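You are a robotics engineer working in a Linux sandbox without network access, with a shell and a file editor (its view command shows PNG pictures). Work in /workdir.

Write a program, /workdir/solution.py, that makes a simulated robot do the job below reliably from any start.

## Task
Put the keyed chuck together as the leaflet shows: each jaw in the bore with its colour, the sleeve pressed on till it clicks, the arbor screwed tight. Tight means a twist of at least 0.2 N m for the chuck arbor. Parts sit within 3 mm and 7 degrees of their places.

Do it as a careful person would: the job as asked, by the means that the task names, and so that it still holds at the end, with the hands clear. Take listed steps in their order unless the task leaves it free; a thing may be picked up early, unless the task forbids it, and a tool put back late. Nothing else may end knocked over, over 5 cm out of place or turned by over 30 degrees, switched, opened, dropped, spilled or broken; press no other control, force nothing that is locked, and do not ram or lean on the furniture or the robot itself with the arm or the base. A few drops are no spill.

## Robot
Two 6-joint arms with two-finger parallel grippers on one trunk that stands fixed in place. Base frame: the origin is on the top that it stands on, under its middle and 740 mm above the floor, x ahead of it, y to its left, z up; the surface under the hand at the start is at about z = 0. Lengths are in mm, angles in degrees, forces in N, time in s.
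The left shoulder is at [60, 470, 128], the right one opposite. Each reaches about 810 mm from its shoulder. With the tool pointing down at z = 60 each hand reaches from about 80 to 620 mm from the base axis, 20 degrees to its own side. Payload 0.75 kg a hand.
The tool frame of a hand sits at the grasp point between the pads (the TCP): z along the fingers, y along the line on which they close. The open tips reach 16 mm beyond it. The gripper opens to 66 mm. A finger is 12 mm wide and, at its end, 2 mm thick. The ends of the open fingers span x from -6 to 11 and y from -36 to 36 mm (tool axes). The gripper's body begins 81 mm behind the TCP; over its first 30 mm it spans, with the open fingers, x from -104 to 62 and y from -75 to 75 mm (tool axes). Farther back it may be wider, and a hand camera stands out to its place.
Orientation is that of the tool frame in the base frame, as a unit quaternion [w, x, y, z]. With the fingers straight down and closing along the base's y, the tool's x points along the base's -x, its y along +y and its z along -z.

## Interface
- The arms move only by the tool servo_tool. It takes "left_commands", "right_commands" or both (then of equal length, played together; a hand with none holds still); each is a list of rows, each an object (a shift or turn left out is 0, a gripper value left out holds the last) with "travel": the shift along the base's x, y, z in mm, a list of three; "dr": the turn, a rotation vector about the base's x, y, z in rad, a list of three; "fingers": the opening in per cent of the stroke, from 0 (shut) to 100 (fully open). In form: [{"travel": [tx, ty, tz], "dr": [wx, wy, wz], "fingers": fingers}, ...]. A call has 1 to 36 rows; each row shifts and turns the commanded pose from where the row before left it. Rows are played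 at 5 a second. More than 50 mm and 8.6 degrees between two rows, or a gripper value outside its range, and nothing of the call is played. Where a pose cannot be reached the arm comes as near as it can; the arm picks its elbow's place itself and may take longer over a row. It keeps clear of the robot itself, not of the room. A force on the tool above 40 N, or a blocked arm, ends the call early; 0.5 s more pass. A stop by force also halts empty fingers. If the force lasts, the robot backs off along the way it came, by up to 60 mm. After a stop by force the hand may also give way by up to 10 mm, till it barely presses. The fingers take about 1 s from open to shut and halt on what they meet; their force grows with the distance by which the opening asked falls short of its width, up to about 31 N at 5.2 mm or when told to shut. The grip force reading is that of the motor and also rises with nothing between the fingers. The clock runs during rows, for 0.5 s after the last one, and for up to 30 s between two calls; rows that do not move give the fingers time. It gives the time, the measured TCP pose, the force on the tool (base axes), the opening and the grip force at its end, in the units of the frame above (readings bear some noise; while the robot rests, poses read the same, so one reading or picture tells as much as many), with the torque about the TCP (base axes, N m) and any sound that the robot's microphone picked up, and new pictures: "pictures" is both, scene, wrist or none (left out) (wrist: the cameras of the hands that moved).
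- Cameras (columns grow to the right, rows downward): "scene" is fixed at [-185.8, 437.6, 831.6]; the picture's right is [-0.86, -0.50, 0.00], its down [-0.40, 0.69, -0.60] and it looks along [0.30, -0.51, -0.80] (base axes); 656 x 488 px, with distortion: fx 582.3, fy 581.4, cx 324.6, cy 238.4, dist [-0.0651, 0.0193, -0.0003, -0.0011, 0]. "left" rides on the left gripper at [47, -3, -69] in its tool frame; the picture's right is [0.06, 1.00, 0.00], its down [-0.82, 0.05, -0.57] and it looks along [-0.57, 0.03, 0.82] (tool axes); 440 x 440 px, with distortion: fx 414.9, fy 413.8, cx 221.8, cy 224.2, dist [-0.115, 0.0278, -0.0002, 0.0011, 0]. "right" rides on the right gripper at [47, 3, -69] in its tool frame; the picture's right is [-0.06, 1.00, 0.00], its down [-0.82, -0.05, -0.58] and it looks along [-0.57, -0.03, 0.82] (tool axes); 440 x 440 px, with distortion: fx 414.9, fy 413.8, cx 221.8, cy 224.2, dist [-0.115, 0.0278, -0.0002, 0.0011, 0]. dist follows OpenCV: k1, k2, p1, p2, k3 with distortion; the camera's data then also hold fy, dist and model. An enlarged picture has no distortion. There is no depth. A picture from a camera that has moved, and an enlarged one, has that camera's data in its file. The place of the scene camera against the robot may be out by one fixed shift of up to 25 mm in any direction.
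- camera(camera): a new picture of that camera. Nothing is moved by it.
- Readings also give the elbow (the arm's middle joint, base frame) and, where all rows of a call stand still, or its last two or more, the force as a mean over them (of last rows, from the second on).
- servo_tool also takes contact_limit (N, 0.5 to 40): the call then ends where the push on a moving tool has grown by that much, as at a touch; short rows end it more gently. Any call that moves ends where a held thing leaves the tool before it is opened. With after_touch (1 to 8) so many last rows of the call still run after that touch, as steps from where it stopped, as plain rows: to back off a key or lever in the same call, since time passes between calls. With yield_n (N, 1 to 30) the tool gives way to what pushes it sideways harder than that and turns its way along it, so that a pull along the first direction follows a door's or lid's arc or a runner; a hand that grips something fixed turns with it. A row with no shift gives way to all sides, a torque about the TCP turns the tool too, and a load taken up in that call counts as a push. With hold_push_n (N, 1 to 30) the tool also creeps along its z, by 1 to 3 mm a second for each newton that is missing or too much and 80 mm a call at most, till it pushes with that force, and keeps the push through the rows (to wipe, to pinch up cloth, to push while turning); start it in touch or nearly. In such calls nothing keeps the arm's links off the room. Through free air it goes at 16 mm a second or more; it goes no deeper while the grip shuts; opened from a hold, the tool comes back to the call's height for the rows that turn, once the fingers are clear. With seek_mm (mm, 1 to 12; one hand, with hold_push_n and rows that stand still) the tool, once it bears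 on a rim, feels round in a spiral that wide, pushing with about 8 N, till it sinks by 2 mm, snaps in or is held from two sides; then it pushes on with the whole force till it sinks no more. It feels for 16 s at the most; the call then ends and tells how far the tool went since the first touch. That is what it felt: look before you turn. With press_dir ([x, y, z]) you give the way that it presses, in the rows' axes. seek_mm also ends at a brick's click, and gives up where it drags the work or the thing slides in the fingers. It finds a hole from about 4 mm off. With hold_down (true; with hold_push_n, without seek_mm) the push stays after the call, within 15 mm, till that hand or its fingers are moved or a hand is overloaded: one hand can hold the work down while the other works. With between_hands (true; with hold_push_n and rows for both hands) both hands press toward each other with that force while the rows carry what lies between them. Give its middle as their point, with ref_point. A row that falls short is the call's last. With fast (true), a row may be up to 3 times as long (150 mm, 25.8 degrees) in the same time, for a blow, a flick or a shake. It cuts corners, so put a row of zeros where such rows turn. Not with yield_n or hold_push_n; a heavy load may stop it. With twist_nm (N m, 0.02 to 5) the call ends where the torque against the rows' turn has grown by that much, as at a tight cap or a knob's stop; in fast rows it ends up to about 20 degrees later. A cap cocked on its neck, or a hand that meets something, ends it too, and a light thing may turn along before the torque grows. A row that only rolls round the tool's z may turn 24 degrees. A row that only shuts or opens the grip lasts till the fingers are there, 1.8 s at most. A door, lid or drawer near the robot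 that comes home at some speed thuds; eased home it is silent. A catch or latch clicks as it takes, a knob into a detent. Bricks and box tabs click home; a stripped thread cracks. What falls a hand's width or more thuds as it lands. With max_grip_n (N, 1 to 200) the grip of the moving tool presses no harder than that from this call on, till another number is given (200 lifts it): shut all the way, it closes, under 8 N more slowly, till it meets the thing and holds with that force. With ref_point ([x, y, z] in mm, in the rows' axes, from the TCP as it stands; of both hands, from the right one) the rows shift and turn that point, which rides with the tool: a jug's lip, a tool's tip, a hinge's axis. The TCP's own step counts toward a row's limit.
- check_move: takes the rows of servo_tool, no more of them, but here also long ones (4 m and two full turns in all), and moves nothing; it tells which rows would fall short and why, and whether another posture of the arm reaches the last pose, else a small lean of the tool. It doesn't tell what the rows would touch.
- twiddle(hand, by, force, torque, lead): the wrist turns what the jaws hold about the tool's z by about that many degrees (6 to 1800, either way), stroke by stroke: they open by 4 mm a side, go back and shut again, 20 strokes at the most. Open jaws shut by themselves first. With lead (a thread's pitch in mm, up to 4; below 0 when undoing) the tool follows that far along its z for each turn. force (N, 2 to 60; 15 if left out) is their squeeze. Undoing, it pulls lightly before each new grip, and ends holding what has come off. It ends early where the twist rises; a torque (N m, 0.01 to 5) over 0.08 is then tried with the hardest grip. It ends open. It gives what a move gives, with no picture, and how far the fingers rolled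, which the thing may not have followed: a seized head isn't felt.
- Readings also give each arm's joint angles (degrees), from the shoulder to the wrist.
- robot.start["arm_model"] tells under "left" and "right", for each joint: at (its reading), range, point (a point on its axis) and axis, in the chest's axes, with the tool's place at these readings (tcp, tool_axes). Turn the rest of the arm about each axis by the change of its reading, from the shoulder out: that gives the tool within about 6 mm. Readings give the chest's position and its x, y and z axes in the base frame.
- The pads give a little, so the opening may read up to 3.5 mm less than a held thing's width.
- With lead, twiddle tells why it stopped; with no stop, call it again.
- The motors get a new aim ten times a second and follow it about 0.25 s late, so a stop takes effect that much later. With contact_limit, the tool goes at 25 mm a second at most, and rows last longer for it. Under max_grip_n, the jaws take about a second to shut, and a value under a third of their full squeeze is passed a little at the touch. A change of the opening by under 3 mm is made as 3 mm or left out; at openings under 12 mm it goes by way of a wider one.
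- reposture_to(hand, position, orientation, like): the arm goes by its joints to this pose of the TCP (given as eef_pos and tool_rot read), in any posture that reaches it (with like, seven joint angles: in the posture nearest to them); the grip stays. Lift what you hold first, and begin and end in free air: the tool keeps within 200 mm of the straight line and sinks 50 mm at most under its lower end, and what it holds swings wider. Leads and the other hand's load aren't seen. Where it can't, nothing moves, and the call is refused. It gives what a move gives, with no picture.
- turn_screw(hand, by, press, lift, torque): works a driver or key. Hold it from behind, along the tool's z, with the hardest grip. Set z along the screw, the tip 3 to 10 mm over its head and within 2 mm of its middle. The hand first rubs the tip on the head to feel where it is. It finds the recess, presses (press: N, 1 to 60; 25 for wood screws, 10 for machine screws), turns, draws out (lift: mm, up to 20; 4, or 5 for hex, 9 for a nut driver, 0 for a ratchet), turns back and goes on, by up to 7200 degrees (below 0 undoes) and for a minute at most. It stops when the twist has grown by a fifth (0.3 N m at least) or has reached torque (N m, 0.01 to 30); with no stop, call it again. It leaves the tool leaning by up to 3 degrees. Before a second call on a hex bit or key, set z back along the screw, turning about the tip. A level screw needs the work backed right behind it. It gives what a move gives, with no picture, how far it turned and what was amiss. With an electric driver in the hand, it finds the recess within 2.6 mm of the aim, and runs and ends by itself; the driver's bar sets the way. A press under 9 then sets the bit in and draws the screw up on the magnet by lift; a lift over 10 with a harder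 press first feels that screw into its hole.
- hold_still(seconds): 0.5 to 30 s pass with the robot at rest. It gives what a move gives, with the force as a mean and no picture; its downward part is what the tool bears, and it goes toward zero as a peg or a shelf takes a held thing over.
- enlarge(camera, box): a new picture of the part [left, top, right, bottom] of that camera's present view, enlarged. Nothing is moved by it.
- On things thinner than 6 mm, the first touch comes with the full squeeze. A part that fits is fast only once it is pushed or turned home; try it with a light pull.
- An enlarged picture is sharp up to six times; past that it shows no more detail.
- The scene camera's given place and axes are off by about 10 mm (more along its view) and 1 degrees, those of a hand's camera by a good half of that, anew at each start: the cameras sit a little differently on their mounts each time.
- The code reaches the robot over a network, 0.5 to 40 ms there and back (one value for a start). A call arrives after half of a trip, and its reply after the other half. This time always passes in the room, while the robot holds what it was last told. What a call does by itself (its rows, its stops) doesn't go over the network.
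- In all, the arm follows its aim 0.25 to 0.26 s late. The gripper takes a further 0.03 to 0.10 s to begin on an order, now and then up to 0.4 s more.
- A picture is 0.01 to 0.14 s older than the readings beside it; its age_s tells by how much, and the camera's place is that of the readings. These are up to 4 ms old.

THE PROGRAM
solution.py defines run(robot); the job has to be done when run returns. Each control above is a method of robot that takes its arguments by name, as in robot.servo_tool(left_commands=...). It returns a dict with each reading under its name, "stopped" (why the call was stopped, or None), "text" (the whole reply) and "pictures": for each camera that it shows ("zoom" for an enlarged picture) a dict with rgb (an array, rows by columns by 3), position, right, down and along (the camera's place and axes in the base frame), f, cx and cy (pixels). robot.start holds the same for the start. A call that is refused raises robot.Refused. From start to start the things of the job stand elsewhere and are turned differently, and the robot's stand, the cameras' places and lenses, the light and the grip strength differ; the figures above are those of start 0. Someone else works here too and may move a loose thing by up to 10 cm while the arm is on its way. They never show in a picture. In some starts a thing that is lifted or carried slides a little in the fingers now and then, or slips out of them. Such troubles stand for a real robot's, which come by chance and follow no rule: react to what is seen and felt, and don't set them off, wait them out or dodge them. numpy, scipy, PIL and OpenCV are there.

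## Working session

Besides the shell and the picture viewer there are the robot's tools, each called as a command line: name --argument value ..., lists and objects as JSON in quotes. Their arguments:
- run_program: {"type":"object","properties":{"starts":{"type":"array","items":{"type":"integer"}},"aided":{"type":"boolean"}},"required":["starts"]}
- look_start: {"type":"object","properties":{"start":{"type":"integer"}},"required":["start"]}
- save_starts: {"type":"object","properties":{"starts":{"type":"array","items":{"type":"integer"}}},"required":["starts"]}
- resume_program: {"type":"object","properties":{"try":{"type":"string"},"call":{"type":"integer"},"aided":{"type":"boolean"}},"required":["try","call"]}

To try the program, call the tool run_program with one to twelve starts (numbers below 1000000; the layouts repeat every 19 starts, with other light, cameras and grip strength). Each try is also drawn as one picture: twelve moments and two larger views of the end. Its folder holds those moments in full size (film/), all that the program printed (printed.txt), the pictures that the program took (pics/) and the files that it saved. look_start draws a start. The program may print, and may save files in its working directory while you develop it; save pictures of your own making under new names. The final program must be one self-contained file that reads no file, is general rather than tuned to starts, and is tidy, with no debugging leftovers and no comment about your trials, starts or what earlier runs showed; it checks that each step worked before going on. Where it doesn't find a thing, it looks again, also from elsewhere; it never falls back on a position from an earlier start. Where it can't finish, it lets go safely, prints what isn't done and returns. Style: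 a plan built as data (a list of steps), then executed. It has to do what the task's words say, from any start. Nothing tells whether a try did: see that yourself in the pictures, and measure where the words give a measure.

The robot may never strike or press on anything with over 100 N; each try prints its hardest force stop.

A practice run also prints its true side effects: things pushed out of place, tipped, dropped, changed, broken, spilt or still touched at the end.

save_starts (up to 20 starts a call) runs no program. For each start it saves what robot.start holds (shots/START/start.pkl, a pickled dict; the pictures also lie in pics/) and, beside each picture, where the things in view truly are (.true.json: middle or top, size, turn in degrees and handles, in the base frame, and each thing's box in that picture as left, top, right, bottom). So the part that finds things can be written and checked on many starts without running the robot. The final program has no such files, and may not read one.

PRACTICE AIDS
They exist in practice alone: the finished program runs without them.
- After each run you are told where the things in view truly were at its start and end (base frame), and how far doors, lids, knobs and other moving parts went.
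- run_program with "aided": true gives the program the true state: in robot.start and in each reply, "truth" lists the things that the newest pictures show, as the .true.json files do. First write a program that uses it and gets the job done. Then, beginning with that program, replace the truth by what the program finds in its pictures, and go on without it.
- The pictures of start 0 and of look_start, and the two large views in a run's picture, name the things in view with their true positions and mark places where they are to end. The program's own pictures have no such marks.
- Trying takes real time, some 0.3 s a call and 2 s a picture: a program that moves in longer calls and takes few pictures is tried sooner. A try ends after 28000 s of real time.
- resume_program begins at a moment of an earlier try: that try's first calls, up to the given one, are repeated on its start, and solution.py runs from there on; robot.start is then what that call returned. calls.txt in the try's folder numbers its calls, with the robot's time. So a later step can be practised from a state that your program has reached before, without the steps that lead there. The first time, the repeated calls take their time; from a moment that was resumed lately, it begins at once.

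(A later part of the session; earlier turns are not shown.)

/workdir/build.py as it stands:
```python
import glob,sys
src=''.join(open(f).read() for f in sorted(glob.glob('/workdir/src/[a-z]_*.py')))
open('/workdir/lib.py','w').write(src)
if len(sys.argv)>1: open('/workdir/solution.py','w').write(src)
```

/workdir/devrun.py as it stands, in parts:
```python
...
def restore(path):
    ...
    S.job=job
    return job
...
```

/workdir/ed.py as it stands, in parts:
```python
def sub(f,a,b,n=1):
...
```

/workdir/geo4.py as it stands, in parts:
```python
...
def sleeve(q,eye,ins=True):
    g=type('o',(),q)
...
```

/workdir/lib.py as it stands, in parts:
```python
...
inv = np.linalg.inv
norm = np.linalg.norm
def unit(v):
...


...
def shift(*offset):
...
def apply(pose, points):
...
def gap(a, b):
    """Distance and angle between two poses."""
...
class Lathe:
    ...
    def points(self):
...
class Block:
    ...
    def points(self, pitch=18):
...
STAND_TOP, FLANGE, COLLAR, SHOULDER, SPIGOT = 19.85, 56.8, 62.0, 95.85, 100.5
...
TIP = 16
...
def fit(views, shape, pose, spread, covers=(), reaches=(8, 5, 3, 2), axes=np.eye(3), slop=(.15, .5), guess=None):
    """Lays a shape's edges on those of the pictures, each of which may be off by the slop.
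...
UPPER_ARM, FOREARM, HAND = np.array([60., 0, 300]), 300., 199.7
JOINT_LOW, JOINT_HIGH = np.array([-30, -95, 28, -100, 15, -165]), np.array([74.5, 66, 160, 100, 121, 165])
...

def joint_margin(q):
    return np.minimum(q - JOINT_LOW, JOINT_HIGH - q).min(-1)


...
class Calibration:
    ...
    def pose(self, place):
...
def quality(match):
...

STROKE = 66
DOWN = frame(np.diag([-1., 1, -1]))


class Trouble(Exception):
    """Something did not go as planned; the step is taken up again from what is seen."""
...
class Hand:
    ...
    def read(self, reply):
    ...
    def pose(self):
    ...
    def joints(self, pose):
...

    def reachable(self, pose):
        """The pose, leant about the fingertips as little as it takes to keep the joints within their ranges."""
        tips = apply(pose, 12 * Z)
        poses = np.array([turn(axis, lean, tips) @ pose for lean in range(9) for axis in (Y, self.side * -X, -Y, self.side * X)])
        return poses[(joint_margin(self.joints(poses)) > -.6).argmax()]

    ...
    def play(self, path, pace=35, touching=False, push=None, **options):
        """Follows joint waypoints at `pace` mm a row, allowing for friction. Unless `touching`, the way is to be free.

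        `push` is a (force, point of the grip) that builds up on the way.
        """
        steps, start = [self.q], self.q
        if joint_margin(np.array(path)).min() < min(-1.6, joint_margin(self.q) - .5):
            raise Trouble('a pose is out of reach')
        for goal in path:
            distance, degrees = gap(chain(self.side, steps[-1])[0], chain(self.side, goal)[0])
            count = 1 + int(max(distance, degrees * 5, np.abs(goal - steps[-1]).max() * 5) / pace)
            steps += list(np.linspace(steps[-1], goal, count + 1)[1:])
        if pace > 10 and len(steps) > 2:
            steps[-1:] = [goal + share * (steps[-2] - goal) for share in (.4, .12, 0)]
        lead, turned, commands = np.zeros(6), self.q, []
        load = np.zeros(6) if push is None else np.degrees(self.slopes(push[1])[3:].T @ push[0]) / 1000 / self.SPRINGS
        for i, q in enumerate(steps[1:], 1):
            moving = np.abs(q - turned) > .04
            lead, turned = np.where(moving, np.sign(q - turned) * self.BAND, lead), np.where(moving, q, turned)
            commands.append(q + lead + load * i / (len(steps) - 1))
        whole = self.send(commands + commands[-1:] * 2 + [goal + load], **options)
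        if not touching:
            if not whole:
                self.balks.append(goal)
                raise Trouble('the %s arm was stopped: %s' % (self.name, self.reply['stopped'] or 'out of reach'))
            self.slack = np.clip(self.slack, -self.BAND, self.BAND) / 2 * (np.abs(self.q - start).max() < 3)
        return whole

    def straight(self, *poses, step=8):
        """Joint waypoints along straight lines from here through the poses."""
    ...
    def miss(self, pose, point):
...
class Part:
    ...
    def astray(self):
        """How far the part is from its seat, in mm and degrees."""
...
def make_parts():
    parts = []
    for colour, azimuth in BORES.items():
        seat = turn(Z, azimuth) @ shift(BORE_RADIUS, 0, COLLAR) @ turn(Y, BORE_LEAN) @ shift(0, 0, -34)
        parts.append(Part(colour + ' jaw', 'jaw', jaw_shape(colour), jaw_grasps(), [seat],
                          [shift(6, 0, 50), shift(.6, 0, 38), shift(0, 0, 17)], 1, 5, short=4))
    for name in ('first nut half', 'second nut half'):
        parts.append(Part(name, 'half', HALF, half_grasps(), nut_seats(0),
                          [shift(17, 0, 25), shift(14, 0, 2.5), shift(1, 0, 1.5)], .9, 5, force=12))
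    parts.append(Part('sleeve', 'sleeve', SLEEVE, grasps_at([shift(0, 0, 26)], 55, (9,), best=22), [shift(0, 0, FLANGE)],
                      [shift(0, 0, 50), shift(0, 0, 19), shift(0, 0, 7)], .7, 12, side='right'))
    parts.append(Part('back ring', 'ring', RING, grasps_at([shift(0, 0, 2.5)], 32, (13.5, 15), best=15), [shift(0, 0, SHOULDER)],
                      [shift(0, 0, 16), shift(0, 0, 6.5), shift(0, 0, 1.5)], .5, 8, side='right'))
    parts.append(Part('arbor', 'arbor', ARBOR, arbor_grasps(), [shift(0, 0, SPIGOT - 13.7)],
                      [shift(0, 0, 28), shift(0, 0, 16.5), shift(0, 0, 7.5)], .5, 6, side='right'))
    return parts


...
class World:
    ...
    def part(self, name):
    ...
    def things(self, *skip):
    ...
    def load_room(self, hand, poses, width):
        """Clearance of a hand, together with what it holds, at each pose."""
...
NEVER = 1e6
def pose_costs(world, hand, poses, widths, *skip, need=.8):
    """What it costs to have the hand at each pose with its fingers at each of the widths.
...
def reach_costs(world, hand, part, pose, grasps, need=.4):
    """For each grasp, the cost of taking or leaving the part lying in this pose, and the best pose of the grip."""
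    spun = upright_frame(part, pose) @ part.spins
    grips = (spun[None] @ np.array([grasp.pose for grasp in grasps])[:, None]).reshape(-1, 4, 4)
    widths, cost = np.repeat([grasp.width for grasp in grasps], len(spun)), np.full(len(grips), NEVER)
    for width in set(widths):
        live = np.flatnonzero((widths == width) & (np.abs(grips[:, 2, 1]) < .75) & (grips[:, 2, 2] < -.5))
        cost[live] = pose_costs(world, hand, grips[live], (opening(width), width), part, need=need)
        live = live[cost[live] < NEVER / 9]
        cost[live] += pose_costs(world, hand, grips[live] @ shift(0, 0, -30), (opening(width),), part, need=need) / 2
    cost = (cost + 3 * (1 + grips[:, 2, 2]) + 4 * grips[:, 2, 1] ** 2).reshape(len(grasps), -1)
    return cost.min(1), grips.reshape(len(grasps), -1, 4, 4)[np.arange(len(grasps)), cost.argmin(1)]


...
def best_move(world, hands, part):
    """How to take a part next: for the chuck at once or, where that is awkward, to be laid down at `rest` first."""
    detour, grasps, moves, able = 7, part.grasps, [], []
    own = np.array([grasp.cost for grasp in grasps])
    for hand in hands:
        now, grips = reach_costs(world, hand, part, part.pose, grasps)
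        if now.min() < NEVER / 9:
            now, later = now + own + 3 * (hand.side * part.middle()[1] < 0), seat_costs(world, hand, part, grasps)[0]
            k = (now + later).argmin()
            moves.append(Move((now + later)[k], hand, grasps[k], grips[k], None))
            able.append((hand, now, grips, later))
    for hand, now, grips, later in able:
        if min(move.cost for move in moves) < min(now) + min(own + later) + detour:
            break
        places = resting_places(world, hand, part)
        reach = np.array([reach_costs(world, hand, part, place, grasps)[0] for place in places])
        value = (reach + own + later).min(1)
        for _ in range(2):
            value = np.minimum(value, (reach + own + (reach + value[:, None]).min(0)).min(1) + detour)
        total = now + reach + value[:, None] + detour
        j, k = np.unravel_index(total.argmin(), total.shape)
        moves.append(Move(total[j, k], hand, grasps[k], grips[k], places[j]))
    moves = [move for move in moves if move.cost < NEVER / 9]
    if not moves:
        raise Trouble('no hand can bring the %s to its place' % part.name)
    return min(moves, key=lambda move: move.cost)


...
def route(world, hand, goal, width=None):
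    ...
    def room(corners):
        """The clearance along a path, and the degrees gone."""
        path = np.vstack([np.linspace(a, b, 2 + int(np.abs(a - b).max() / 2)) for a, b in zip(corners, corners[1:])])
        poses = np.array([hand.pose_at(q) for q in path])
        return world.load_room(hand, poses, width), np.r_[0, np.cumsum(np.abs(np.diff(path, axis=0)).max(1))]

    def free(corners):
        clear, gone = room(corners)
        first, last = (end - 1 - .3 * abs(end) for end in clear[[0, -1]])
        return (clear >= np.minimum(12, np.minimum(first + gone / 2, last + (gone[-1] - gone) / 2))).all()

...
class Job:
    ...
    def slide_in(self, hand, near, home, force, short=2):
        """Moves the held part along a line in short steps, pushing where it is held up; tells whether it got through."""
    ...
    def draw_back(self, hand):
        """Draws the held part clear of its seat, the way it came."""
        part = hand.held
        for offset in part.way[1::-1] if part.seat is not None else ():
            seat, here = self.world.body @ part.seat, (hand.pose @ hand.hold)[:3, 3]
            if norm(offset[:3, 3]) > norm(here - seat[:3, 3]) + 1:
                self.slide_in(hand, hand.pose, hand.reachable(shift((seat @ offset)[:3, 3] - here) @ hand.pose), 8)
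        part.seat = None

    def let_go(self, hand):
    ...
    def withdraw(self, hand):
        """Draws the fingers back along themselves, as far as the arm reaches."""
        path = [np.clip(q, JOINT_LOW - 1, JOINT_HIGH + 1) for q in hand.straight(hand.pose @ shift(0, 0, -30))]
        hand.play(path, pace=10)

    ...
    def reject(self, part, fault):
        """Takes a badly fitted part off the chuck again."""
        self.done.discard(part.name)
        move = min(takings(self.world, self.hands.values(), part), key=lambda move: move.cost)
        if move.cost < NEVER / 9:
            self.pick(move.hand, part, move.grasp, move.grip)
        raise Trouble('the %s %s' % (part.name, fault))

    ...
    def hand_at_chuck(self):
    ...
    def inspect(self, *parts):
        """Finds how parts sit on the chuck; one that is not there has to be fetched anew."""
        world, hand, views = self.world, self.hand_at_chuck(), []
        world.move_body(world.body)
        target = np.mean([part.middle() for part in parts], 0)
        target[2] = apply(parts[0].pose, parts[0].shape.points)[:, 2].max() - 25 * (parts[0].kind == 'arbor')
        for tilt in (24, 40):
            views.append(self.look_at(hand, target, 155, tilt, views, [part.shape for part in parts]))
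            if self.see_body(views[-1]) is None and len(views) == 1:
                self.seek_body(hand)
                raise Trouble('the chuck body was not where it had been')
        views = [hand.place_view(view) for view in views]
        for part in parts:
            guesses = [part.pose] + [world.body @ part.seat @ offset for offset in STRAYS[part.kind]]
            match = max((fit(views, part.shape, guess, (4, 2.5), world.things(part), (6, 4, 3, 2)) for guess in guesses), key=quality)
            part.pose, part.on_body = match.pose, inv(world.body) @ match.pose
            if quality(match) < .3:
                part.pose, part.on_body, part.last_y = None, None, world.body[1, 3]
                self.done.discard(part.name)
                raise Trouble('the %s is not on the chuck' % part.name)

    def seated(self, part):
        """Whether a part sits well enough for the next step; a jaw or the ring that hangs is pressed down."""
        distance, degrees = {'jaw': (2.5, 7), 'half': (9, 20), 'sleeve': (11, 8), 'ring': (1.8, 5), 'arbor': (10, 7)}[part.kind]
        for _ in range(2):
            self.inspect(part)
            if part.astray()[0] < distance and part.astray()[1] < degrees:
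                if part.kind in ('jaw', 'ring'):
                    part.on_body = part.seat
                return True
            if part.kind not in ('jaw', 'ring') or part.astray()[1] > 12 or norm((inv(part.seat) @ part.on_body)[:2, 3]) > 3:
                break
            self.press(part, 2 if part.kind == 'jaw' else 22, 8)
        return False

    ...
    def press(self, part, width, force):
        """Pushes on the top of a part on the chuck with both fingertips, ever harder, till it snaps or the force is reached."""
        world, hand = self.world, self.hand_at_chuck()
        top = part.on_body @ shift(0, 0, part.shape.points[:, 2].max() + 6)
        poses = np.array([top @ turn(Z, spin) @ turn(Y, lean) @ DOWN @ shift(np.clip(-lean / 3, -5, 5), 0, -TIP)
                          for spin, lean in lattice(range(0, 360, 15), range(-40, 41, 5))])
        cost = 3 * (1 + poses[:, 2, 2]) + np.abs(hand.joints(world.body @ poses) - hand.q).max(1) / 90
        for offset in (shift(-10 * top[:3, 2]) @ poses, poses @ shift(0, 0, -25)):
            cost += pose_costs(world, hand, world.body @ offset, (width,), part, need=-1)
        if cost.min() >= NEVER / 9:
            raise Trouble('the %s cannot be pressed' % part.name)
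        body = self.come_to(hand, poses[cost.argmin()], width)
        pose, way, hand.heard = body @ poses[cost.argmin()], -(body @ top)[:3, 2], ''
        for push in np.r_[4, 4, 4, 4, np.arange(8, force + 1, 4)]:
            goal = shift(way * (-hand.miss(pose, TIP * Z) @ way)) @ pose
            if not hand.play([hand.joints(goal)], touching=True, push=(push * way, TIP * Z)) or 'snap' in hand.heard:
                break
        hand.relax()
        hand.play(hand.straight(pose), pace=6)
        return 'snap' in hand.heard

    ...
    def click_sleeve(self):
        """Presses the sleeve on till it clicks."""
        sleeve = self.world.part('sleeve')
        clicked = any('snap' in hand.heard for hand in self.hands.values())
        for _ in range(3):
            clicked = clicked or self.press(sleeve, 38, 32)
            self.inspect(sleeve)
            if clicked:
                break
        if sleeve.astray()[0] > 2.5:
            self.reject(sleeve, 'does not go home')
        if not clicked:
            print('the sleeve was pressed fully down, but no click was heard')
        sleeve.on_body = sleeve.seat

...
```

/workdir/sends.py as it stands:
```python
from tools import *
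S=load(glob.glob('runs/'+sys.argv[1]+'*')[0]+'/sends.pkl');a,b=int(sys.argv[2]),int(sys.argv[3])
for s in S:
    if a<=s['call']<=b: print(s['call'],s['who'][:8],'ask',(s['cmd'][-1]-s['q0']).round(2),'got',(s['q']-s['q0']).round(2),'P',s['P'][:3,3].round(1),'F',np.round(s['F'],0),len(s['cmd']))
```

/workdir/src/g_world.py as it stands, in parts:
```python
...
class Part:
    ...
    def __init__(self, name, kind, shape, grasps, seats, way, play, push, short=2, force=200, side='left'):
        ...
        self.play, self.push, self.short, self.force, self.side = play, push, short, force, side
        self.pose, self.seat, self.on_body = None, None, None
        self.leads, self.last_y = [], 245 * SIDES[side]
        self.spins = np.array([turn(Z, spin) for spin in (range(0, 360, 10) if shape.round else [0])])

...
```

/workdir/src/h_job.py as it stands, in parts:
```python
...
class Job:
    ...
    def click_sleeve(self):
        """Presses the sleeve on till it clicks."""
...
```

View /workdir/tmp/a.png

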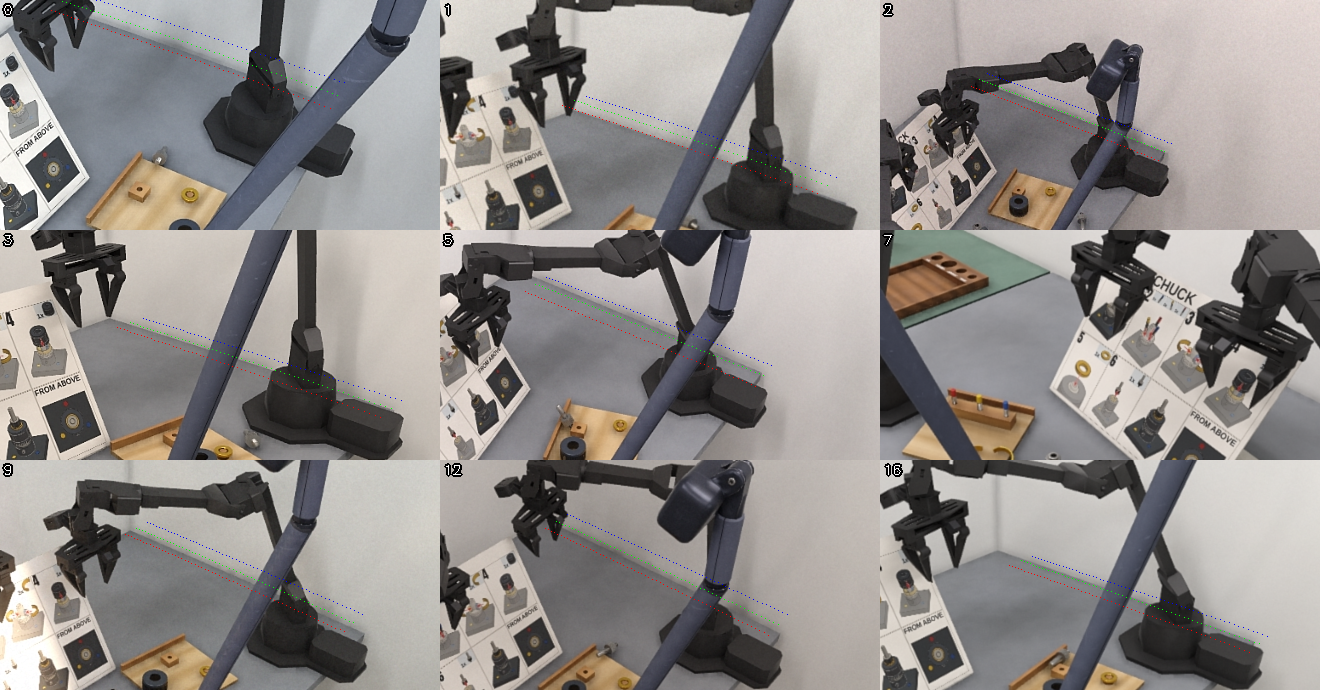

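```bash
cd /workdir && sed -n 255,365p runs/046_start6/out.txt | grep -v 'fit find\|fit see_body\|fit fit_hold' | cut -c1-170; python sends.py 046_start6 176 200 | cut -c1-190; sed -n 345,365p src/h_job.py
```

```text
[136 313s] let_go left cpu89
[138 318s] seated yellow jaw cpu89
[138 318s] inspect yellow jaw cpu89
[138 318s] hand_at_chuck cpu89
[143 327s]    ASTRAY yellow jaw 2.67 1.60 [-5.6 -2.5 31.6] t15@-147 x-150 true [-10.2  -5.7  56. ] y-92 t15
[143 327s] press yellow jaw   cpu91
[143 327s] hand_at_chuck cpu91
[143 327s] come_to left   cpu91
[148 337s]    settle [ 1.5  1.4 -3.1] -> [ 0.4  0.1 -0. ] 0.6deg in 1
[155 346s]    pressed False
[155 346s] inspect yellow jaw cpu91
[155 346s] hand_at_chuck cpu91
[160 355s]    ASTRAY yellow jaw 2.61 1.35 [-5.7 -3.  31.4] t14@-146 x-150 true [-10.1  -6.7  56. ] y-92 t14
[160 355s] press yellow jaw   cpu93
[160 355s] hand_at_chuck cpu93
[160 355s] come_to left   cpu93
[167 368s]    settle [ 0.2  0.1 -1.9] -> [ 0.2 -0.3 -0.4] 0.3deg in 3
[174 377s]    pressed False
[174 377s] reject yellow jaw  cpu93
[174 377s] pick left yellow jaw   cpu95
[177 385s]    fit pick JAW v[57] sh0.80 p0.91 n77 d[ 0.6  0.5 -0.5] r[ 0.1  0.2 -0. ]
[178 387s]    settle [ 1.3 -0.1 -0. ] -> [ 1.3 -0.1 -0. ] 0.2deg in 0
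[179 389s]    settle [-0.8 -0.2  0.4] -> [-0.8 -0.2  0.4] 0.2deg in 0
[180 390s]    squeezed 10.10 32.90 [192.5 -17.7  87.3] lean22@52 y10 q [ 68.  26.  84.  20.  61. -17.]
[180 390s] draw_back left cpu96
[184 396s]    slide_in False [-5.6  5.5 33.5] 0.6deg
[188 402s]    slide_in False [-7.  10.3 42.2] 0.6deg
[189 402s] TROUBLE the yellow jaw does not sit in its place
[189 402s] recover cpu97
[190 404s] draw_back left cpu97
[190 404s] put_away left cpu97
[190 404s] set_down left  cpu97
[192 410s]    settle [-0.4  0.3  0.8] -> [-0.4  0.3  0.8] 0.4deg in 0
[197 420s]    slide_in False [ -2.9   4.8 -22.1] 1.4deg
[197 420s] let_go left cpu99
[200 424s] STEP yellow jaw real424
[200 424s] CHECKPOINT 200
[200 424s] install  cpu100
[200 424s] fetch yellow jaw cpu100
[200 424s] locate yellow jaw cpu100
[205 431s]    found JAW 0.07 [195. 280.  35.] t8;
[205 431s]    found JAW 0.24 [180. 292.  16.] t88; 0.11 [182. 301.  11.] t110;
[205 431s] scan left    cpu102
[229 465s]    found JAW 0.25 [300. 101.  22.] t112; 0.20 [126. 380.  10.] t89; 0.19 [152. 407.  15.] t90;
[229 465s]    found JAW 0.40 [185. 292.  34.] t83; 0.25 [186. 343.   9.] t90; 0.22 [104. 130.   9.] t92;
[233 497s]    found JAW 0.48 [185. 292.  35.] t86;
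[233 497s]    found JAW 0.22 [187. 291.  19.] t91; 0.16 [174. 294.  18.] t73;
[233 497s]    MOVE 11.6 left [175.1 266.6  49.4] lean32@-85 y150 w 9 rest None from [197.5 315.7  34.6] t86@-119 x63
[233 497s] pick left yellow jaw   cpu133
[236 508s]    fit pick JAW v[76] sh0.58 p0.78 n144 d[-0.6 -0.7  0. ] r[ 0.5 -0.2  0.4]
[238 512s]    settle [-0.8  2.1 -0.6] -> [ 0.3 -0.5  0.2] 0.8deg in 1
[241 516s]    settle [-0.6  2.  -0.5] -> [ 1.  -0.1  0.4] 0.6deg in 2
[242 517s]    squeezed 7.90 32.70 [173.8 265.5  48.5] lean33@-85 y151 q [ 69.   9. 122. -12.  81. 130.]
[244 519s] lower left yellow jaw cpu135
[244 519s] draw_back left cpu135
[244 519s] TROUBLE the yellow jaw cannot be fitted as it is held
178 pick ask [ 0.48  1.46  1.08  0.55 -2.5  -0.53] got [ 0.56  1.31  1.37  0.76 -2.7  -0.73] P [192.  -12.5  95.4] F [-0. -1. -1.] 8
179 pick ask [ 0.5   1.45  0.19  0.07 -1.65  0.01] got [ 0.37  1.52  0.17  0.17 -1.61  0.04] P [190.6 -16.6  82.1] F [ 4. -9.  1.] 7
181 slide_in ask [ 0.07 -0.75 -0.13 -0.2   0.79  0.45] got [ 0.09  0.06 -0.2  -0.31  0.46  0.22] P [191.8 -15.5  82.3] F [  1.  -5. -10.] 6
182 slide_in ask [ 0.04 -1.23 -0.11  0.4   0.43  0.21] got [-0.16 -0.12  0.14  0.47  0.08 -0.1 ] P [191.6 -15.   83. ] F [  3. -11.  -7.] 6
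183 slide_in ask [ 0.25 -1.53 -0.44  0.23  0.45  0.29] got [ 0.01 -0.08 -0.12 -0.15  0.2   0.22] P [191.8 -14.8  84.1] F [  7. -16.  -8.] 5
184 slide_in ask [0. 0. 0. 0. 0. 0.] got [-0.01  0.01 -0.07 -0.03  0.05  0.09] P [192.  -14.9  84.3] F [ 2. -7.  3.] 1
185 slide_in ask [ 0.05 -0.84  0.05 -0.17  0.71  0.39] got [-0.01  0.02 -0.07 -0.03  0.29  0.14] P [191.8 -14.3  84.4] F [  6. -13.  -5.] 6
186 slide_in ask [ 0.12 -1.26 -0.03  0.12  0.61  0.24] got [ 0.11 -0.23  0.11 -0.33  0.38  0.56] P [190.9 -12.6  85.3] F [ 2. -5. -9.] 6
187 slide_in ask [ 0.05 -1.43 -0.29  0.72  0.42 -0.33] got [-0.16 -0.03  0.02  0.45  0.07 -0.57] P [190.9 -12.6  85.9] F [  3. -11. -10.] 5
188 slide_in ask [0. 0. 0. 0. 0. 0.] got [-0.02  0.01 -0.05  0.01  0.07 -0.17] P [191.  -12.6  86.1] F [ 3. -9.  3.] 1
190 recover ask [0. 0. 0. 0. 0. 0.] got [ 0.02 -0.04  0.06 -0.04 -0.13  0.01] P [191.1 -12.7  86.1] F [ 3. -8.  2.] 1
191 go ask [  -1.38  -37.56   47.71  -37.01   12.25 -117.02] got [  -1.32  -37.15   47.53  -37.1    12.32 -116.56] P [196.8 299.1  99.2] F [ 0.  1. -3.] 28
193 slide_in ask [-0.02  0.68  0.85 -0.1  -1.55  0.31] got [ 0.18  0.52  0.73 -0.21 -1.51  0.18] P [196.7 298.2  93.4] F [ 2. -2.  2.] 6
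194 slide_in ask [-0.22  0.89  0.94 -0.01 -1.61  0.46] got [ 0.12 -0.01  0.21 -0.35 -1.44  0.3 ] P [198.4 294.7  91.7] F [ 0. -2. 15.] 6
195 slide_in ask [-0.34  0.97  0.79  0.42 -0.24  0.16] got [-0.01  0.04  0.08 -0.04 -0.12 -0.1 ] P [198.5 294.8  91.2] F [ 1. -1. 14.] 6
196 slide_in ask [-0.33  1.    0.78  0.55 -0.18  0.26] got [ 0.08  0.12 -0.01  0.06  0.07  0.07] P [198.  294.8  90.8] F [ 1. -5. 13.] 6
197 slide_in ask [0. 0. 0. 0. 0. 0.] got [-0.01 -0.02  0.01 -0.17  0.15 -0.33] P [198.4 295.5  91.1] F [ 2. -4.  0.] 1
199 withdraw ask [ 1.63 -1.71 -4.46  0.81  6.34 -0.18] got [ 1.77 -2.26 -4.12  0.79  6.31 -0.56] P [192.1 288.3 120.1] F [-2.  3. -0.] 7
200 recover ask [0. 0. 0. 0. 0. 0.] got [ 0.16  0.21 -0.1  -0.09 -0.08  0.14] P [ 214.6 -409.2  259.9] F [ 0. -0.  0.] 1
    def set_down(self, hand, places):
        """Lays the held part down in the best of these poses."""
        part, world = hand.held, self.world
        options = [reach_costs(world, hand, part, rest, [hand.grasp._replace(pose=inv(hand.hold))], -1.4) for rest in places]
        cost, grip = min(((cost[0], grips[0]) for cost, grips in options), key=lambda option: option[0])
        if cost >= NEVER / 9:
            raise Trouble('the %s cannot be laid down as it is held' % part.name)
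        rest = grip @ hand.hold
        lift = shift(0, 0, 30 if part.kind in ('jaw', 'arbor') and rest[2, 2] > .9 else 14)
        self.go(hand, hand.reachable(lift @ grip))
        self.see_hold(hand, hand.look())
        grip = hand.reachable(rest @ inv(hand.hold))
        hand.settle(hand.reachable(lift @ grip), hand.hold[:3, 3], 1.2)
        self.slide_in(hand, hand.pose, shift(0, 0, -1) @ grip, 3)
        self.let_go(hand)
        part.pose = rest

    def fetch(self, part):
        """Takes a loose part so that it can be fitted, by way of other resting places if need be; returns the hand."""
        for _ in range(5):
            self.locate(part)
```

```bash
cd /workdir && cat ed.py
python - <<'E'
from ed import *
import re
F,G,H='src/f_hand.py','src/g_world.py','src/h_job.py'
def rep(f,a,b,n=1):
    s=open(f).read();assert s.count(a)>=1,(f,a);assert n==0 or s.count(a)==n,(f,a,s.count(a));open(f,'w').write(s.replace(a,b))
rep(F,"STROKE = 66\n","STROKE = 66\nREAR_ROOM = {'left': 190, 'right': 114}\n")
rep(F,'''    def reachable(self, pose):''','''    def margin(self, q):
        """How many degrees keep the joints from their limits, and the upper arm from the wall behind it."""
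        rear = -UPPER_ARM[2] * np.sin(np.radians(q[..., :2])).prod(-1)
        return np.minimum(joint_margin(q), (REAR_ROOM[self.name] - rear) / 4)

    def reachable(self, pose):''')
rep(F,"joint_margin(self.joints(poses))","self.margin(self.joints(poses))")
rep(F,'''        if joint_margin(np.array(path)).min() < min(-1.6, joint_margin(self.q) - .5):
            raise Trouble('a pose is out of reach')
''','''        if self.margin(np.array(path)).min() < min(-1.6, self.margin(self.q) - .5):
            raise Trouble('a pose is out of reach')
''')
rep(G,"joint_margin(","hand.margin(",0)
rep(H,"joint_margin(","hand.margin(",0)
rep(G,'''        return world.load_room(hand, poses, width), np.r_''','''        allowed = hand.margin(path) > min(-1.5, hand.margin(hand.q) - .2)
        return np.where(allowed, world.load_room(hand, poses, width), -NEVER), np.r_''')
rep(G,"return (clear >= np.minimum(12, np.minimum(first + gone / 2, last + (gone[-1] - gone) / 2))).all()","return clear[-1] > -NEVER and (clear >= np.minimum(12, np.minimum(first + gone / 2, last + (gone[-1] - gone) / 2))).all()")
# jaw seat
rep(G,"shift(0, 0, -34)","shift(0, 0, -33)")
rep(G,"[shift(6, 0, 50), shift(.6, 0, 38), shift(0, 0, 17)]","[shift(6, 0, 49), shift(.6, 0, 37), shift(0, 0, 16)]")
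rep(G,"[shift(0, 0, FLANGE)],\n                      [shift(0, 0, 50), shift(0, 0, 19), shift(0, 0, 7)]","[shift(0, 0, FLANGE + .5)],\n                      [shift(0, 0, 49), shift(0, 0, 18.5), shift(0, 0, 5)]")
rep(G,".7, 12, side='right'",".7, 12, short=3, side='right'")
rep(G,'''    for width in set(widths):
        live''','''    for width in {part.grasps[0].width} if part.kind == 'jaw' and pose[2, 2] > .9 else set(widths):
        live''')
# withdraw must respect the wall
rep(H,'''        path = [np.clip(q, JOINT_LOW - 1, JOINT_HIGH + 1) for q in hand.straight(hand.pose @ shift(0, 0, -30))]
        hand.play(path, pace=10)''','''        path = [np.clip(q, JOINT_LOW - 1, JOINT_HIGH + 1) for q in hand.straight(hand.pose @ shift(0, 0, -30))]
        hand.play([hand.q, *(q for q in path if hand.margin(q) > -1.5)], pace=10)''')
rep(H,'''            match = max((fit(views, part.shape, guess, (4, 2.5), world.things(part), (6, 4, 3, 2)) for guess in guesses), key=quality)
''','''            matches = [fit(views, part.shape, guess, (4, 2.5), world.things(part), (6, 4, 3, 2)) for guess in guesses]
            match = max(matches, key=lambda match: quality(match) - (part.kind == 'half') * gap(match.pose, part.pose)[1] / 250)
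''')
rep(H,'''        for _ in range(2):
            self.inspect(part)
            if part.astray()[0] < distance and part.astray()[1] < degrees:''','''        for pressed in range(3):
            self.inspect(part)
            if part.astray()[0] < distance + .7 * pressed and part.astray()[1] < degrees:''')
rep(H,'''            if part.kind not in ('jaw', 'ring') or part.astray()[1] > 12 or norm((inv(part.seat) @ part.on_body)[:2, 3]) > 3:
                break
''','''            if pressed == 2 or part.kind not in ('jaw', 'ring') or part.astray()[1] > 12 or norm((inv(part.seat) @ part.on_body)[:2, 3]) > 3:
                break
''')
rep(H,"'sleeve': (11, 8)","'sleeve': (11, 11)")
rep(H,'''        """Draws the held part clear of its seat, the way it came."""''','''        """Draws the held part clear of its seat, the way it came; one that sticks is let go where it is."""''')
rep(H,'''            if norm(offset[:3, 3]) > norm(here - seat[:3, 3]) + 1:
                self.slide_in(hand, hand.pose, hand.reachable(shift((seat @ offset)[:3, 3] - here) @ hand.pose), 8)
''','''            goal = hand.reachable(shift((seat @ offset)[:3, 3] - here) @ hand.pose)
            if norm(offset[:3, 3]) > norm(here - seat[:3, 3]) + 1 and not self.slide_in(hand, hand.pose, goal, 14, 8):
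                part.on_body = inv(self.world.body) @ hand.pose @ hand.hold
                self.let_go(hand)
                raise Trouble('the %s sticks in the chuck' % part.name)
''')
rep(H,'''        """Pushes on the top of a part on the chuck with both fingertips, ever harder, till it snaps or the force is reached."""
        world, hand = self.world, self.hand_at_chuck()
        top = part.on_body @ shift(0, 0, part.shape.points[:, 2].max() + 6)
''','''        """Pushes on the top of a part on the chuck with both fingertips, ever harder, till it snaps or the force is reached.

        A top that hangs to one side is dragged towards the seat's axis meanwhile.
        """
        world, hand = self.world, self.hand_at_chuck()
        offset = apply(inv(part.seat) @ part.on_body, Z * part.shape.points[:, 2].max())
        top, aside = part.seat @ shift(offset + 6 * Z), offset * (1, 1, 0) * (part.astray()[1] > 2.5 and part.kind == 'sleeve')
''')
rep(H,'''        for offset in (shift(-10 * top[:3, 2]) @ poses, poses @ shift(0, 0, -25)):
            cost += pose_costs(world, hand, world.body @ offset, (width,), part, need=-1)''','''        for trial in (shift(-10 * top[:3, 2]) @ poses, poses @ shift(0, 0, -25)):
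            cost += pose_costs(world, hand, world.body @ trial, (width,), part, need=-1)''')
rep(H,'''        for push in np.r_[4, 4, 4, 4, np.arange(8, force + 1, 4)]:
            goal = shift(way * (-hand.miss(pose, TIP * Z) @ way)) @ pose
''','''        drag = -(body @ top)[:3, :3] @ (aside + 3 * unit(aside))
        for k, push in enumerate(np.r_[4, 4, 4, 4, 8, 8, np.arange(12, force + 1, 4)]):
            goal = shift(way * (-hand.miss(pose, TIP * Z) @ way) + drag * np.interp(k, (2, 5, 8), (0, 1, .5))) @ pose
''')
rep(H,'''        if sleeve.astray()[0] > 2.5:''','''        if sleeve.astray()[0] > (3.5 if clicked else 1):''')
rep(H,'''        self.done.discard(part.name)
        move = min(takings''','''        self.done.discard(part.name)
        for hand in self.hands.values():
            hand.heard = ''
        move = min(takings''')
E
grep -n "def unit" -A3 src/a_base.py; python build.py; grep -n "joint_margin" lib.py
```

```text
def sub(f,a,b,n=1):
    f=f if '/' in f or not f[1]=='_' else '/workdir/src/'+f
    s=open(f).read();assert s.count(a)>=1,(f,'missing',a[:80]);assert n==0 or s.count(a)==n,(f,s.count(a),a[:80]);open(f,'w').write(s.replace(a,b))
def between(f,a,b,new):
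    f=f if '/' in f or not f[1]=='_' else '/workdir/src/'+f
    s=open(f).read();i=s.index(a);j=s.index(b,i+1) if b else len(s);open(f,'w').write(s[:i]+new+s[j:])
23:def unit(v):
24-    return v / (norm(v, axis=-1, keepdims=True) + 1e-12)
25-
26-
658:def joint_margin(q):
946:        return np.minimum(joint_margin(q), (REAR_ROOM[self.name] - rear) / 4)
```

```bash
cd /workdir && python - <<'E'
from ed import *
sub('g_world.py',"        self.pose, self.seat, self.on_body = None, None, None\n","        self.pose, self.seat, self.on_body, self.fast = None, None, None, False\n")
sub('h_job.py','''                part.on_body = inv(self.world.body) @ hand.pose @ hand.hold
''','''                part.on_body, part.fast = inv(self.world.body) @ hand.pose @ hand.hold, True
''')
sub('h_job.py',"if sleeve.astray()[0] > (3.5 if clicked else 1):","if sleeve.astray()[0] > (3.5 if clicked or sleeve.fast else 1):")
E
python build.py; cat > solution.py <<'E'
import sys; sys.path.insert(0,'/workdir')
from devrun import *
@guard
def run(robot):
    job=restore('046_start1/ck_331.pkl');job.click_sleeve()
E
```

```text
(no output)
```

resume_program --try "046_start1" --call 331 --aided true

```text
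start 1: the program ran to its end; ended at 857 s after 93 calls; force stops 0; side effects: ck sleeve is still touched; picture: runs/047_start1/film.png
truly, at the start (base frame, mm): chuck body on its stand middle [128.0, 9.0, 50.0], turned 64.0 degrees; red chuck jaw middle [205.0, 335.0, 36.0], turned -81.0 degrees; yellow chuck jaw middle [214.0, 281.0, 36.0], turned -81.0 degrees; blue chuck jaw middle [222.0, 226.0, 36.0], turned -81.0 degrees; split nut half middle [80.0, 243.0, 12.0], turned -108.0 degrees; split nut half middle [172.0, 225.0, 14.0], turned -96.0 degrees; back ring middle [89.0, -253.0, 20.0], turned -78.0 degrees; knurled sleeve middle [157.0, -119.0, 28.0], turned -142.0 degrees; chuck arbor middle [126.0, -314.0, 13.0], turned -12.0 degrees; chuck leaflet middle [412.0, 15.0, 133.0], turned -88.0 degrees; sleeve board middle [119.0, -198.0, 13.0], turned -78.0 degrees; jaw board middle [169.0, 274.0, 16.0], turned -81.0 degrees
truly, at the end (base frame, mm): chuck body on its stand middle [128.0, 9.0, 50.0], turned 64.0 degrees; red chuck jaw middle [117.0, 15.0, 56.0], turned -143.0 degrees; yellow chuck jaw middle [129.0, -3.0, 56.0], turned 34.0 degrees; blue chuck jaw middle [138.0, 16.0, 56.0], turned -140.0 degrees; split nut half middle [121.0, -2.0, 67.0], turned -116.0 degrees; split nut half middle [133.0, 20.0, 67.0], turned 63.0 degrees; back ring middle [89.0, -253.0, 20.0], turned -78.0 degrees; knurled sleeve middle [130.0, 7.0, 127.0], turned -168.0 degrees; chuck arbor middle [126.0, -314.0, 13.0], turned -12.0 degrees; sleeve board middle [119.0, -198.0, 13.0], turned -78.0 degrees; chuck leaflet middle [412.0, 15.0, 133.0], turned -88.0 degrees; jaw board middle [169.0, 274.0, 16.0], turned -81.0 degrees
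.py", line 1868, in reject
    raise Trouble('the %s %s' % (part.name, fault))
lib.Trouble: the sleeve does not go home
```

```bash
cd /workdir && ./o 047 | cut -c1-180; cat pp plan19.py
```

```text
runs/047_start1
[331 0s] click_sleeve cpu2
[331 0s] press sleeve   cpu2
[331 0s] hand_at_chuck cpu2
[331 0s] come_to right   cpu2
[336 725s]    settle [ 0.2  0.5 -3.4] -> [-0.4 -0.2 -0.6] 0.2deg in 1
[350 743s]    pressed False
[350 743s] inspect sleeve cpu2
[350 743s] hand_at_chuck cpu2
[355 751s]    fit inspect SLEEVE v[109, 110] sh0.83 p0.87 n432 d[1.8 0.3 0.8] r[1.7 4.5 1.2]
[355 751s]    fit inspect SLEEVE v[109, 110] sh0.55 p0.88 n429 d[ 2.2 -1.2  4.5] r[0.9 2.8 0.2]
[355 751s]    fit inspect SLEEVE v[109, 110] sh0.55 p0.86 n429 d[ 1.9 -1.   0.6] r[2.  3.3 0.9]
[355 751s]    fit inspect SLEEVE v[109, 110] sh0.23 p0.82 n420 d[ 1.2 -0.4  0.1] r[ 0.6 -1.7 -0. ]
[355 751s]    fit inspect SLEEVE v[109, 110] sh0.21 p0.74 n420 d[ 1.3 -0.5 -0.1] r[-0.1 -2.6  0.1]
[355 751s]    fit inspect SLEEVE v[109, 110] sh0.17 p0.76 n425 d[ 1.3 -0.7  0.9] r[ 0.9 -0.9 -0.2]
[355 751s]    fit inspect SLEEVE v[109, 110] sh0.15 p0.74 n426 d[ 1.6 -0.7  0. ] r[ 0.6 -1.4 -0. ]
[355 751s]    ASTRAY sleeve 5.25 7.89 [ 0.4  0.1 61.6] t8@-103 x2 true [-0.  -2.2 80. ] y128 t8
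[355 751s] press sleeve   cpu4
[355 751s] hand_at_chuck cpu4
[355 751s] come_to right   cpu4
[359 760s]    settle [-0.3 -0.6 -1. ] -> [-0.3 -0.6 -1. ] 0.3deg in 0
[373 778s]    pressed False
[373 778s] inspect sleeve cpu4
[373 778s] hand_at_chuck cpu4
[378 786s]    fit inspect SLEEVE v[112, 113] sh0.82 p0.90 n432 d[-0.1  0.   0.1] r[ 0.   0.1 -0. ]
[378 786s]    fit inspect SLEEVE v[112, 113] sh0.58 p0.90 n429 d[ 2.3 -1.2  4.8] r[1.2 3.6 1. ]
[378 786s]    fit inspect SLEEVE v[112, 113] sh0.55 p0.92 n428 d[ 2.  -1.2  0.7] r[1.2 2.7 0.4]
[378 786s]    fit inspect SLEEVE v[112, 113] sh0.24 p0.84 n421 d[ 1.4 -0.5  0.5] r[ 0.8 -1.7  0.2]
[378 786s]    fit inspect SLEEVE v[112, 113] sh0.22 p0.77 n420 d[ 1.2 -0.6 -0.1] r[ 0.3 -3.   0.1]
[378 786s]    fit inspect SLEEVE v[112, 113] sh0.21 p0.77 n425 d[ 1.4 -0.8 -0.1] r[ 1.3 -2.6 -0.1]
[378 786s]    fit inspect SLEEVE v[112, 113] sh0.16 p0.74 n425 d[ 1.3 -0.4 -0.4] r[ 0.4 -1.5 -0. ]
[378 786s]    ASTRAY sleeve 5.31 8.02 [ 0.4  0.2 61.7] t8@-102 x2 true [-0.  -2.2 80. ] y128 t8
[378 786s] press sleeve   cpu6
[378 786s] hand_at_chuck cpu6
[378 786s] come_to right   cpu6
[383 798s]    settle [-0.2 -2.2 -1.9] -> [ 0.2  0.4 -0.9] 0.2deg in 1
[397 816s]    pressed False
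[397 816s] inspect sleeve cpu7
[397 816s] hand_at_chuck cpu7
[402 824s]    fit inspect SLEEVE v[115, 116] sh0.82 p0.89 n431 d[-0.6 -0.2 -0.3] r[-0.3  0.2 -0. ]
[402 824s]    fit inspect SLEEVE v[115, 116] sh0.27 p0.83 n432 d[ 0.4 -0.5 -0.3] r[-2.2 -1.9  0.1]
[402 824s]    fit inspect SLEEVE v[115, 116] sh0.57 p0.89 n433 d[ 1.5 -1.4  0.5] r[2.8 3.2 2.6]
[402 824s]    fit inspect SLEEVE v[115, 116] sh0.44 p0.90 n432 d[ 1.2 -1.3 -3.2] r[1.4 2.8 1.1]
[402 824s]    fit inspect SLEEVE v[115, 116] sh0.15 p0.80 n433 d[ 1.  -0.6  0.4] r[-0.8 -2.8 -0. ]
[402 824s]    fit inspect SLEEVE v[115, 116] sh0.12 p0.77 n438 d[ 0.2 -1.  -0.3] r[-0.7 -1.  -0. ]
[402 824s]    fit inspect SLEEVE v[115, 116] sh0.10 p0.76 n440 d[ 0.8 -0.6 -0.5] r[-0.6 -0.7 -0. ]
[402 824s]    ASTRAY sleeve 4.93 8.03 [-0.2  0.7 61.4] t8@-100 x2 true [-0.  -2.2 80. ] y128 t8
[402 824s] reject sleeve  cpu8
[402 824s] pick right sleeve   cpu9
[405 829s]    fit pick SLEEVE v[117] sh0.85 p0.98 n161 d[-0.   0.2 -0.3] r[0.  0.1 0. ]
[406 831s]    settle [-0.1 -0.2 -1.1] -> [-0.1 -0.2 -1.1] 0.4deg in 0
[408 834s]    settle [-0.7 -0.9  0.3] -> [0.4 0.5 0.1] 0.4deg in 1
[409 836s]    squeezed 54.40 33.10 [134.6   6.3  94.3] lean31@-28 y64 q [69. 24. 87. 33. 67. 85.]
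[409 836s] draw_back right cpu9
[414 843s]    slide_in True [-0.9 -3.7 -3.2] 0.9deg
[423 857s]    slide_in True [ 0.6 -0.9 -2.5] 0.6deg
[424 857s]    fit fit_hold SLEEVE v[118] sh0.75 p0.98 n161 d[ 1.2 -0.7  0.1] r[-0.5 -0.   0.1]
[424 857s]    fit fit_hold SLEEVE v[118] sh0.73 p0.98 n164 d[ 0.2 -0.1 -0.4] r[-0.1 -0.2 -0. ]
[424 857s]    fit fit_hold SLEEVE v[118] sh0.74 p0.98 n161 d[-0.6  0.3 -0. ] r[1.5 3.  0.1]
[424 857s]    fit fit_hold SLEEVE v[118] sh0.75 p0.98 n161 d[-0.7  0.3  1.2] r[1.4 3.  0.1]
[424 857s]    fit fit_hold SLEEVE v[118] sh0.74 p0.98 n161 d[ 0.2 -0.1  0.8] r[-0.2 -0.4 -0. ]
[424 857s]    fit fit_hold SLEEVE v[118] sh0.73 p0.98 n161 d[-1.6  0.7  1.4] r[3.  6.1 0.2]
[424 857s]    fit fit_hold SLEEVE v[118] sh0.71 p0.98 n164 d[ 0.5 -0.2 -0.4] r[-1.6 -3.1 -0.1]
[424 857s]    fit fit_hold SLEEVE v[118] sh0.75 p0.98 n161 d[-1.6  0.7  0.3] r[3.1 6.4 0.3]
[424 857s]    fit fit_hold SLEEVE v[118] sh0.55 p0.98 n161 d[-0.5  0.4  0.4] r[1.4 2.8 0.1]
[424 857s]    fit fit_hold SLEEVE v[118] sh0.56 p0.98 n161 d[-0.7  0.3 -0.3] r[1.6 3.3 0.1]
[424 857s]    fit fit_hold SLEEVE v[118] sh0.50 p0.98 n168 d[ 0.4 -0.4 -0.8] r[-1.2 -2.5 -0.1]
[424 857s]    fit fit_hold SLEEVE v[118] sh0.53 p0.98 n161 d[-1.1  0.7 -0.4] r[2.6 5.2 0.2]
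[424 857s]    fit fit_hold SLEEVE v[118] sh0.44 p0.98 n166 d[ 0.4 -0.1  1.1] r[-1.5 -2.9 -0.1]
[424 857s]    fit fit_hold SLEEVE v[118] sh0.74 p0.98 n161 d[-0.1 -0.   0. ] r[-0.2  0.3  0.1]
[424 857s] TROUBLE the sleeve does not go home
[424 857s] Traceback (most recent call last):
  File "/workdir/devrun.py", line 136, in run
    try: f(begin(robot))
         ~^^^^^^^^^^^^^^
  File "solution.py", line 5, in run
    job=restore('046_start1/ck_331.pkl');job.click_sleeve()
                                         ~~~~~~~~~~~~~~~~^^
  File "/workdir/devrun.py", line 33, in g
    r=f(*a,**k)
  File "/workdir/lib.py", line 2025, in click_sleeve
    self.reject(sleeve, 'does not go home')
    ~~~~~~~~~~~^^^^^^^^^^^^^^^^^^^^^^^^^^^^
  File "/workdir/devrun.py", line 33, in g
    r=f(*a,**k)
  File "/workdir/lib.py", line 1868, in reject
    raise Trouble('the %s %s' % (part.name, fault))
lib.Trouble: the sleeve does not go home

[424 857s] CHECKPOINT fail
[424 857s] end real 332.75 cpu 11.45
#!/bin/bash
export OMP_NUM_THREADS=1 OPENBLAS_NUM_THREADS=1
python plan19.py $1 ${2:-0 1 2 3 4 5 6 7 8} > tmp/p1.txt 2>&1 &  python plan19.py $1 ${3:-9 10 11 12 14 15 16 17 18} > tmp/p2.txt 2>&1; wait; cat tmp/p1.txt tmp/p2.txt
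from rescan import *
def make(n):
    run=os.path.basename((glob.glob(f'runs/04[45]_start{n}') or glob.glob(f'runs/043_start{n}') or glob.glob(f'runs/041_start{n}'))[0])
    job=ck(run);w=job.world
    if n==18: w.part('arbor').pose=shift(229.8,-199.7,10.5)@turn(Z,178)@turn(Y,32)
    if n==5: w.part('arbor').pose=shift(193.3,-183.9,11.2)@turn(Z,19)@turn(Y,30)
    if n==1: w.parts[3].pose=shift(175.4,238.5,9)@turn(Z,-96)
    for k in list(w.fixed):
        if k=='leaflet': w.fixed[k]=LEAFLET,w.fixed[k][1]
    for p in w.parts:
        p.seat=p.on_body=None
        if p.pose is not None: p.pose=w.grounded(p,p.pose)
    return job
def plan(job,p):
    w=job.world;out=[]
    for _ in range(4):
        try: m=best_move(w,job.hands.values(),p)
        except Trouble: out.append('NONE %.0f'%min(m.cost for m in takings(w,job.hands.values(),p)));return ' '.join(out),free_seats(w,p)[0]
        c,[(seat,spin)]=seat_costs(w,m.hand,p,[m.grasp]);g=w.body@seat@spin@m.grasp.pose
        out.append(f"{m.cost:.0f}{m.hand.name[0]} w{m.grasp.width:.0f} r{w.hand_room(m.grip[None],opening(m.grasp.width),p)[0]:.1f} l{angle(m.grip[:3,2],-Z):.0f}"+(f">{angle(g[:3,2],-Z):.0f}" if m.rest is None else f' REST t{angle(m.rest[:3,2],Z):.0f},'))
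        if m.rest is None: break
        p.pose=m.rest
    return ' '.join(out),seat
if __name__=='__main__':
  for n in map(int,sys.argv[2:]):
    job=make(n);w=job.world;out=[f'{n}']
    for p in w.parts:
        seat=free_seats(w,p)[0]
        if p.kind in sys.argv[1] and p.pose is not None:
            if p.name[:5]=='first': choose_nut_seats(w,job.hands);out.append(f'nut{heading(p.seats[0][:3,0]):.0f}')
            t,seat=plan(job,p);out.append(p.name[:3]+' '+t)
        p.seat=p.on_body=seat;p.pose=w.body@seat
    print(' | '.join(out),flush=True)
```

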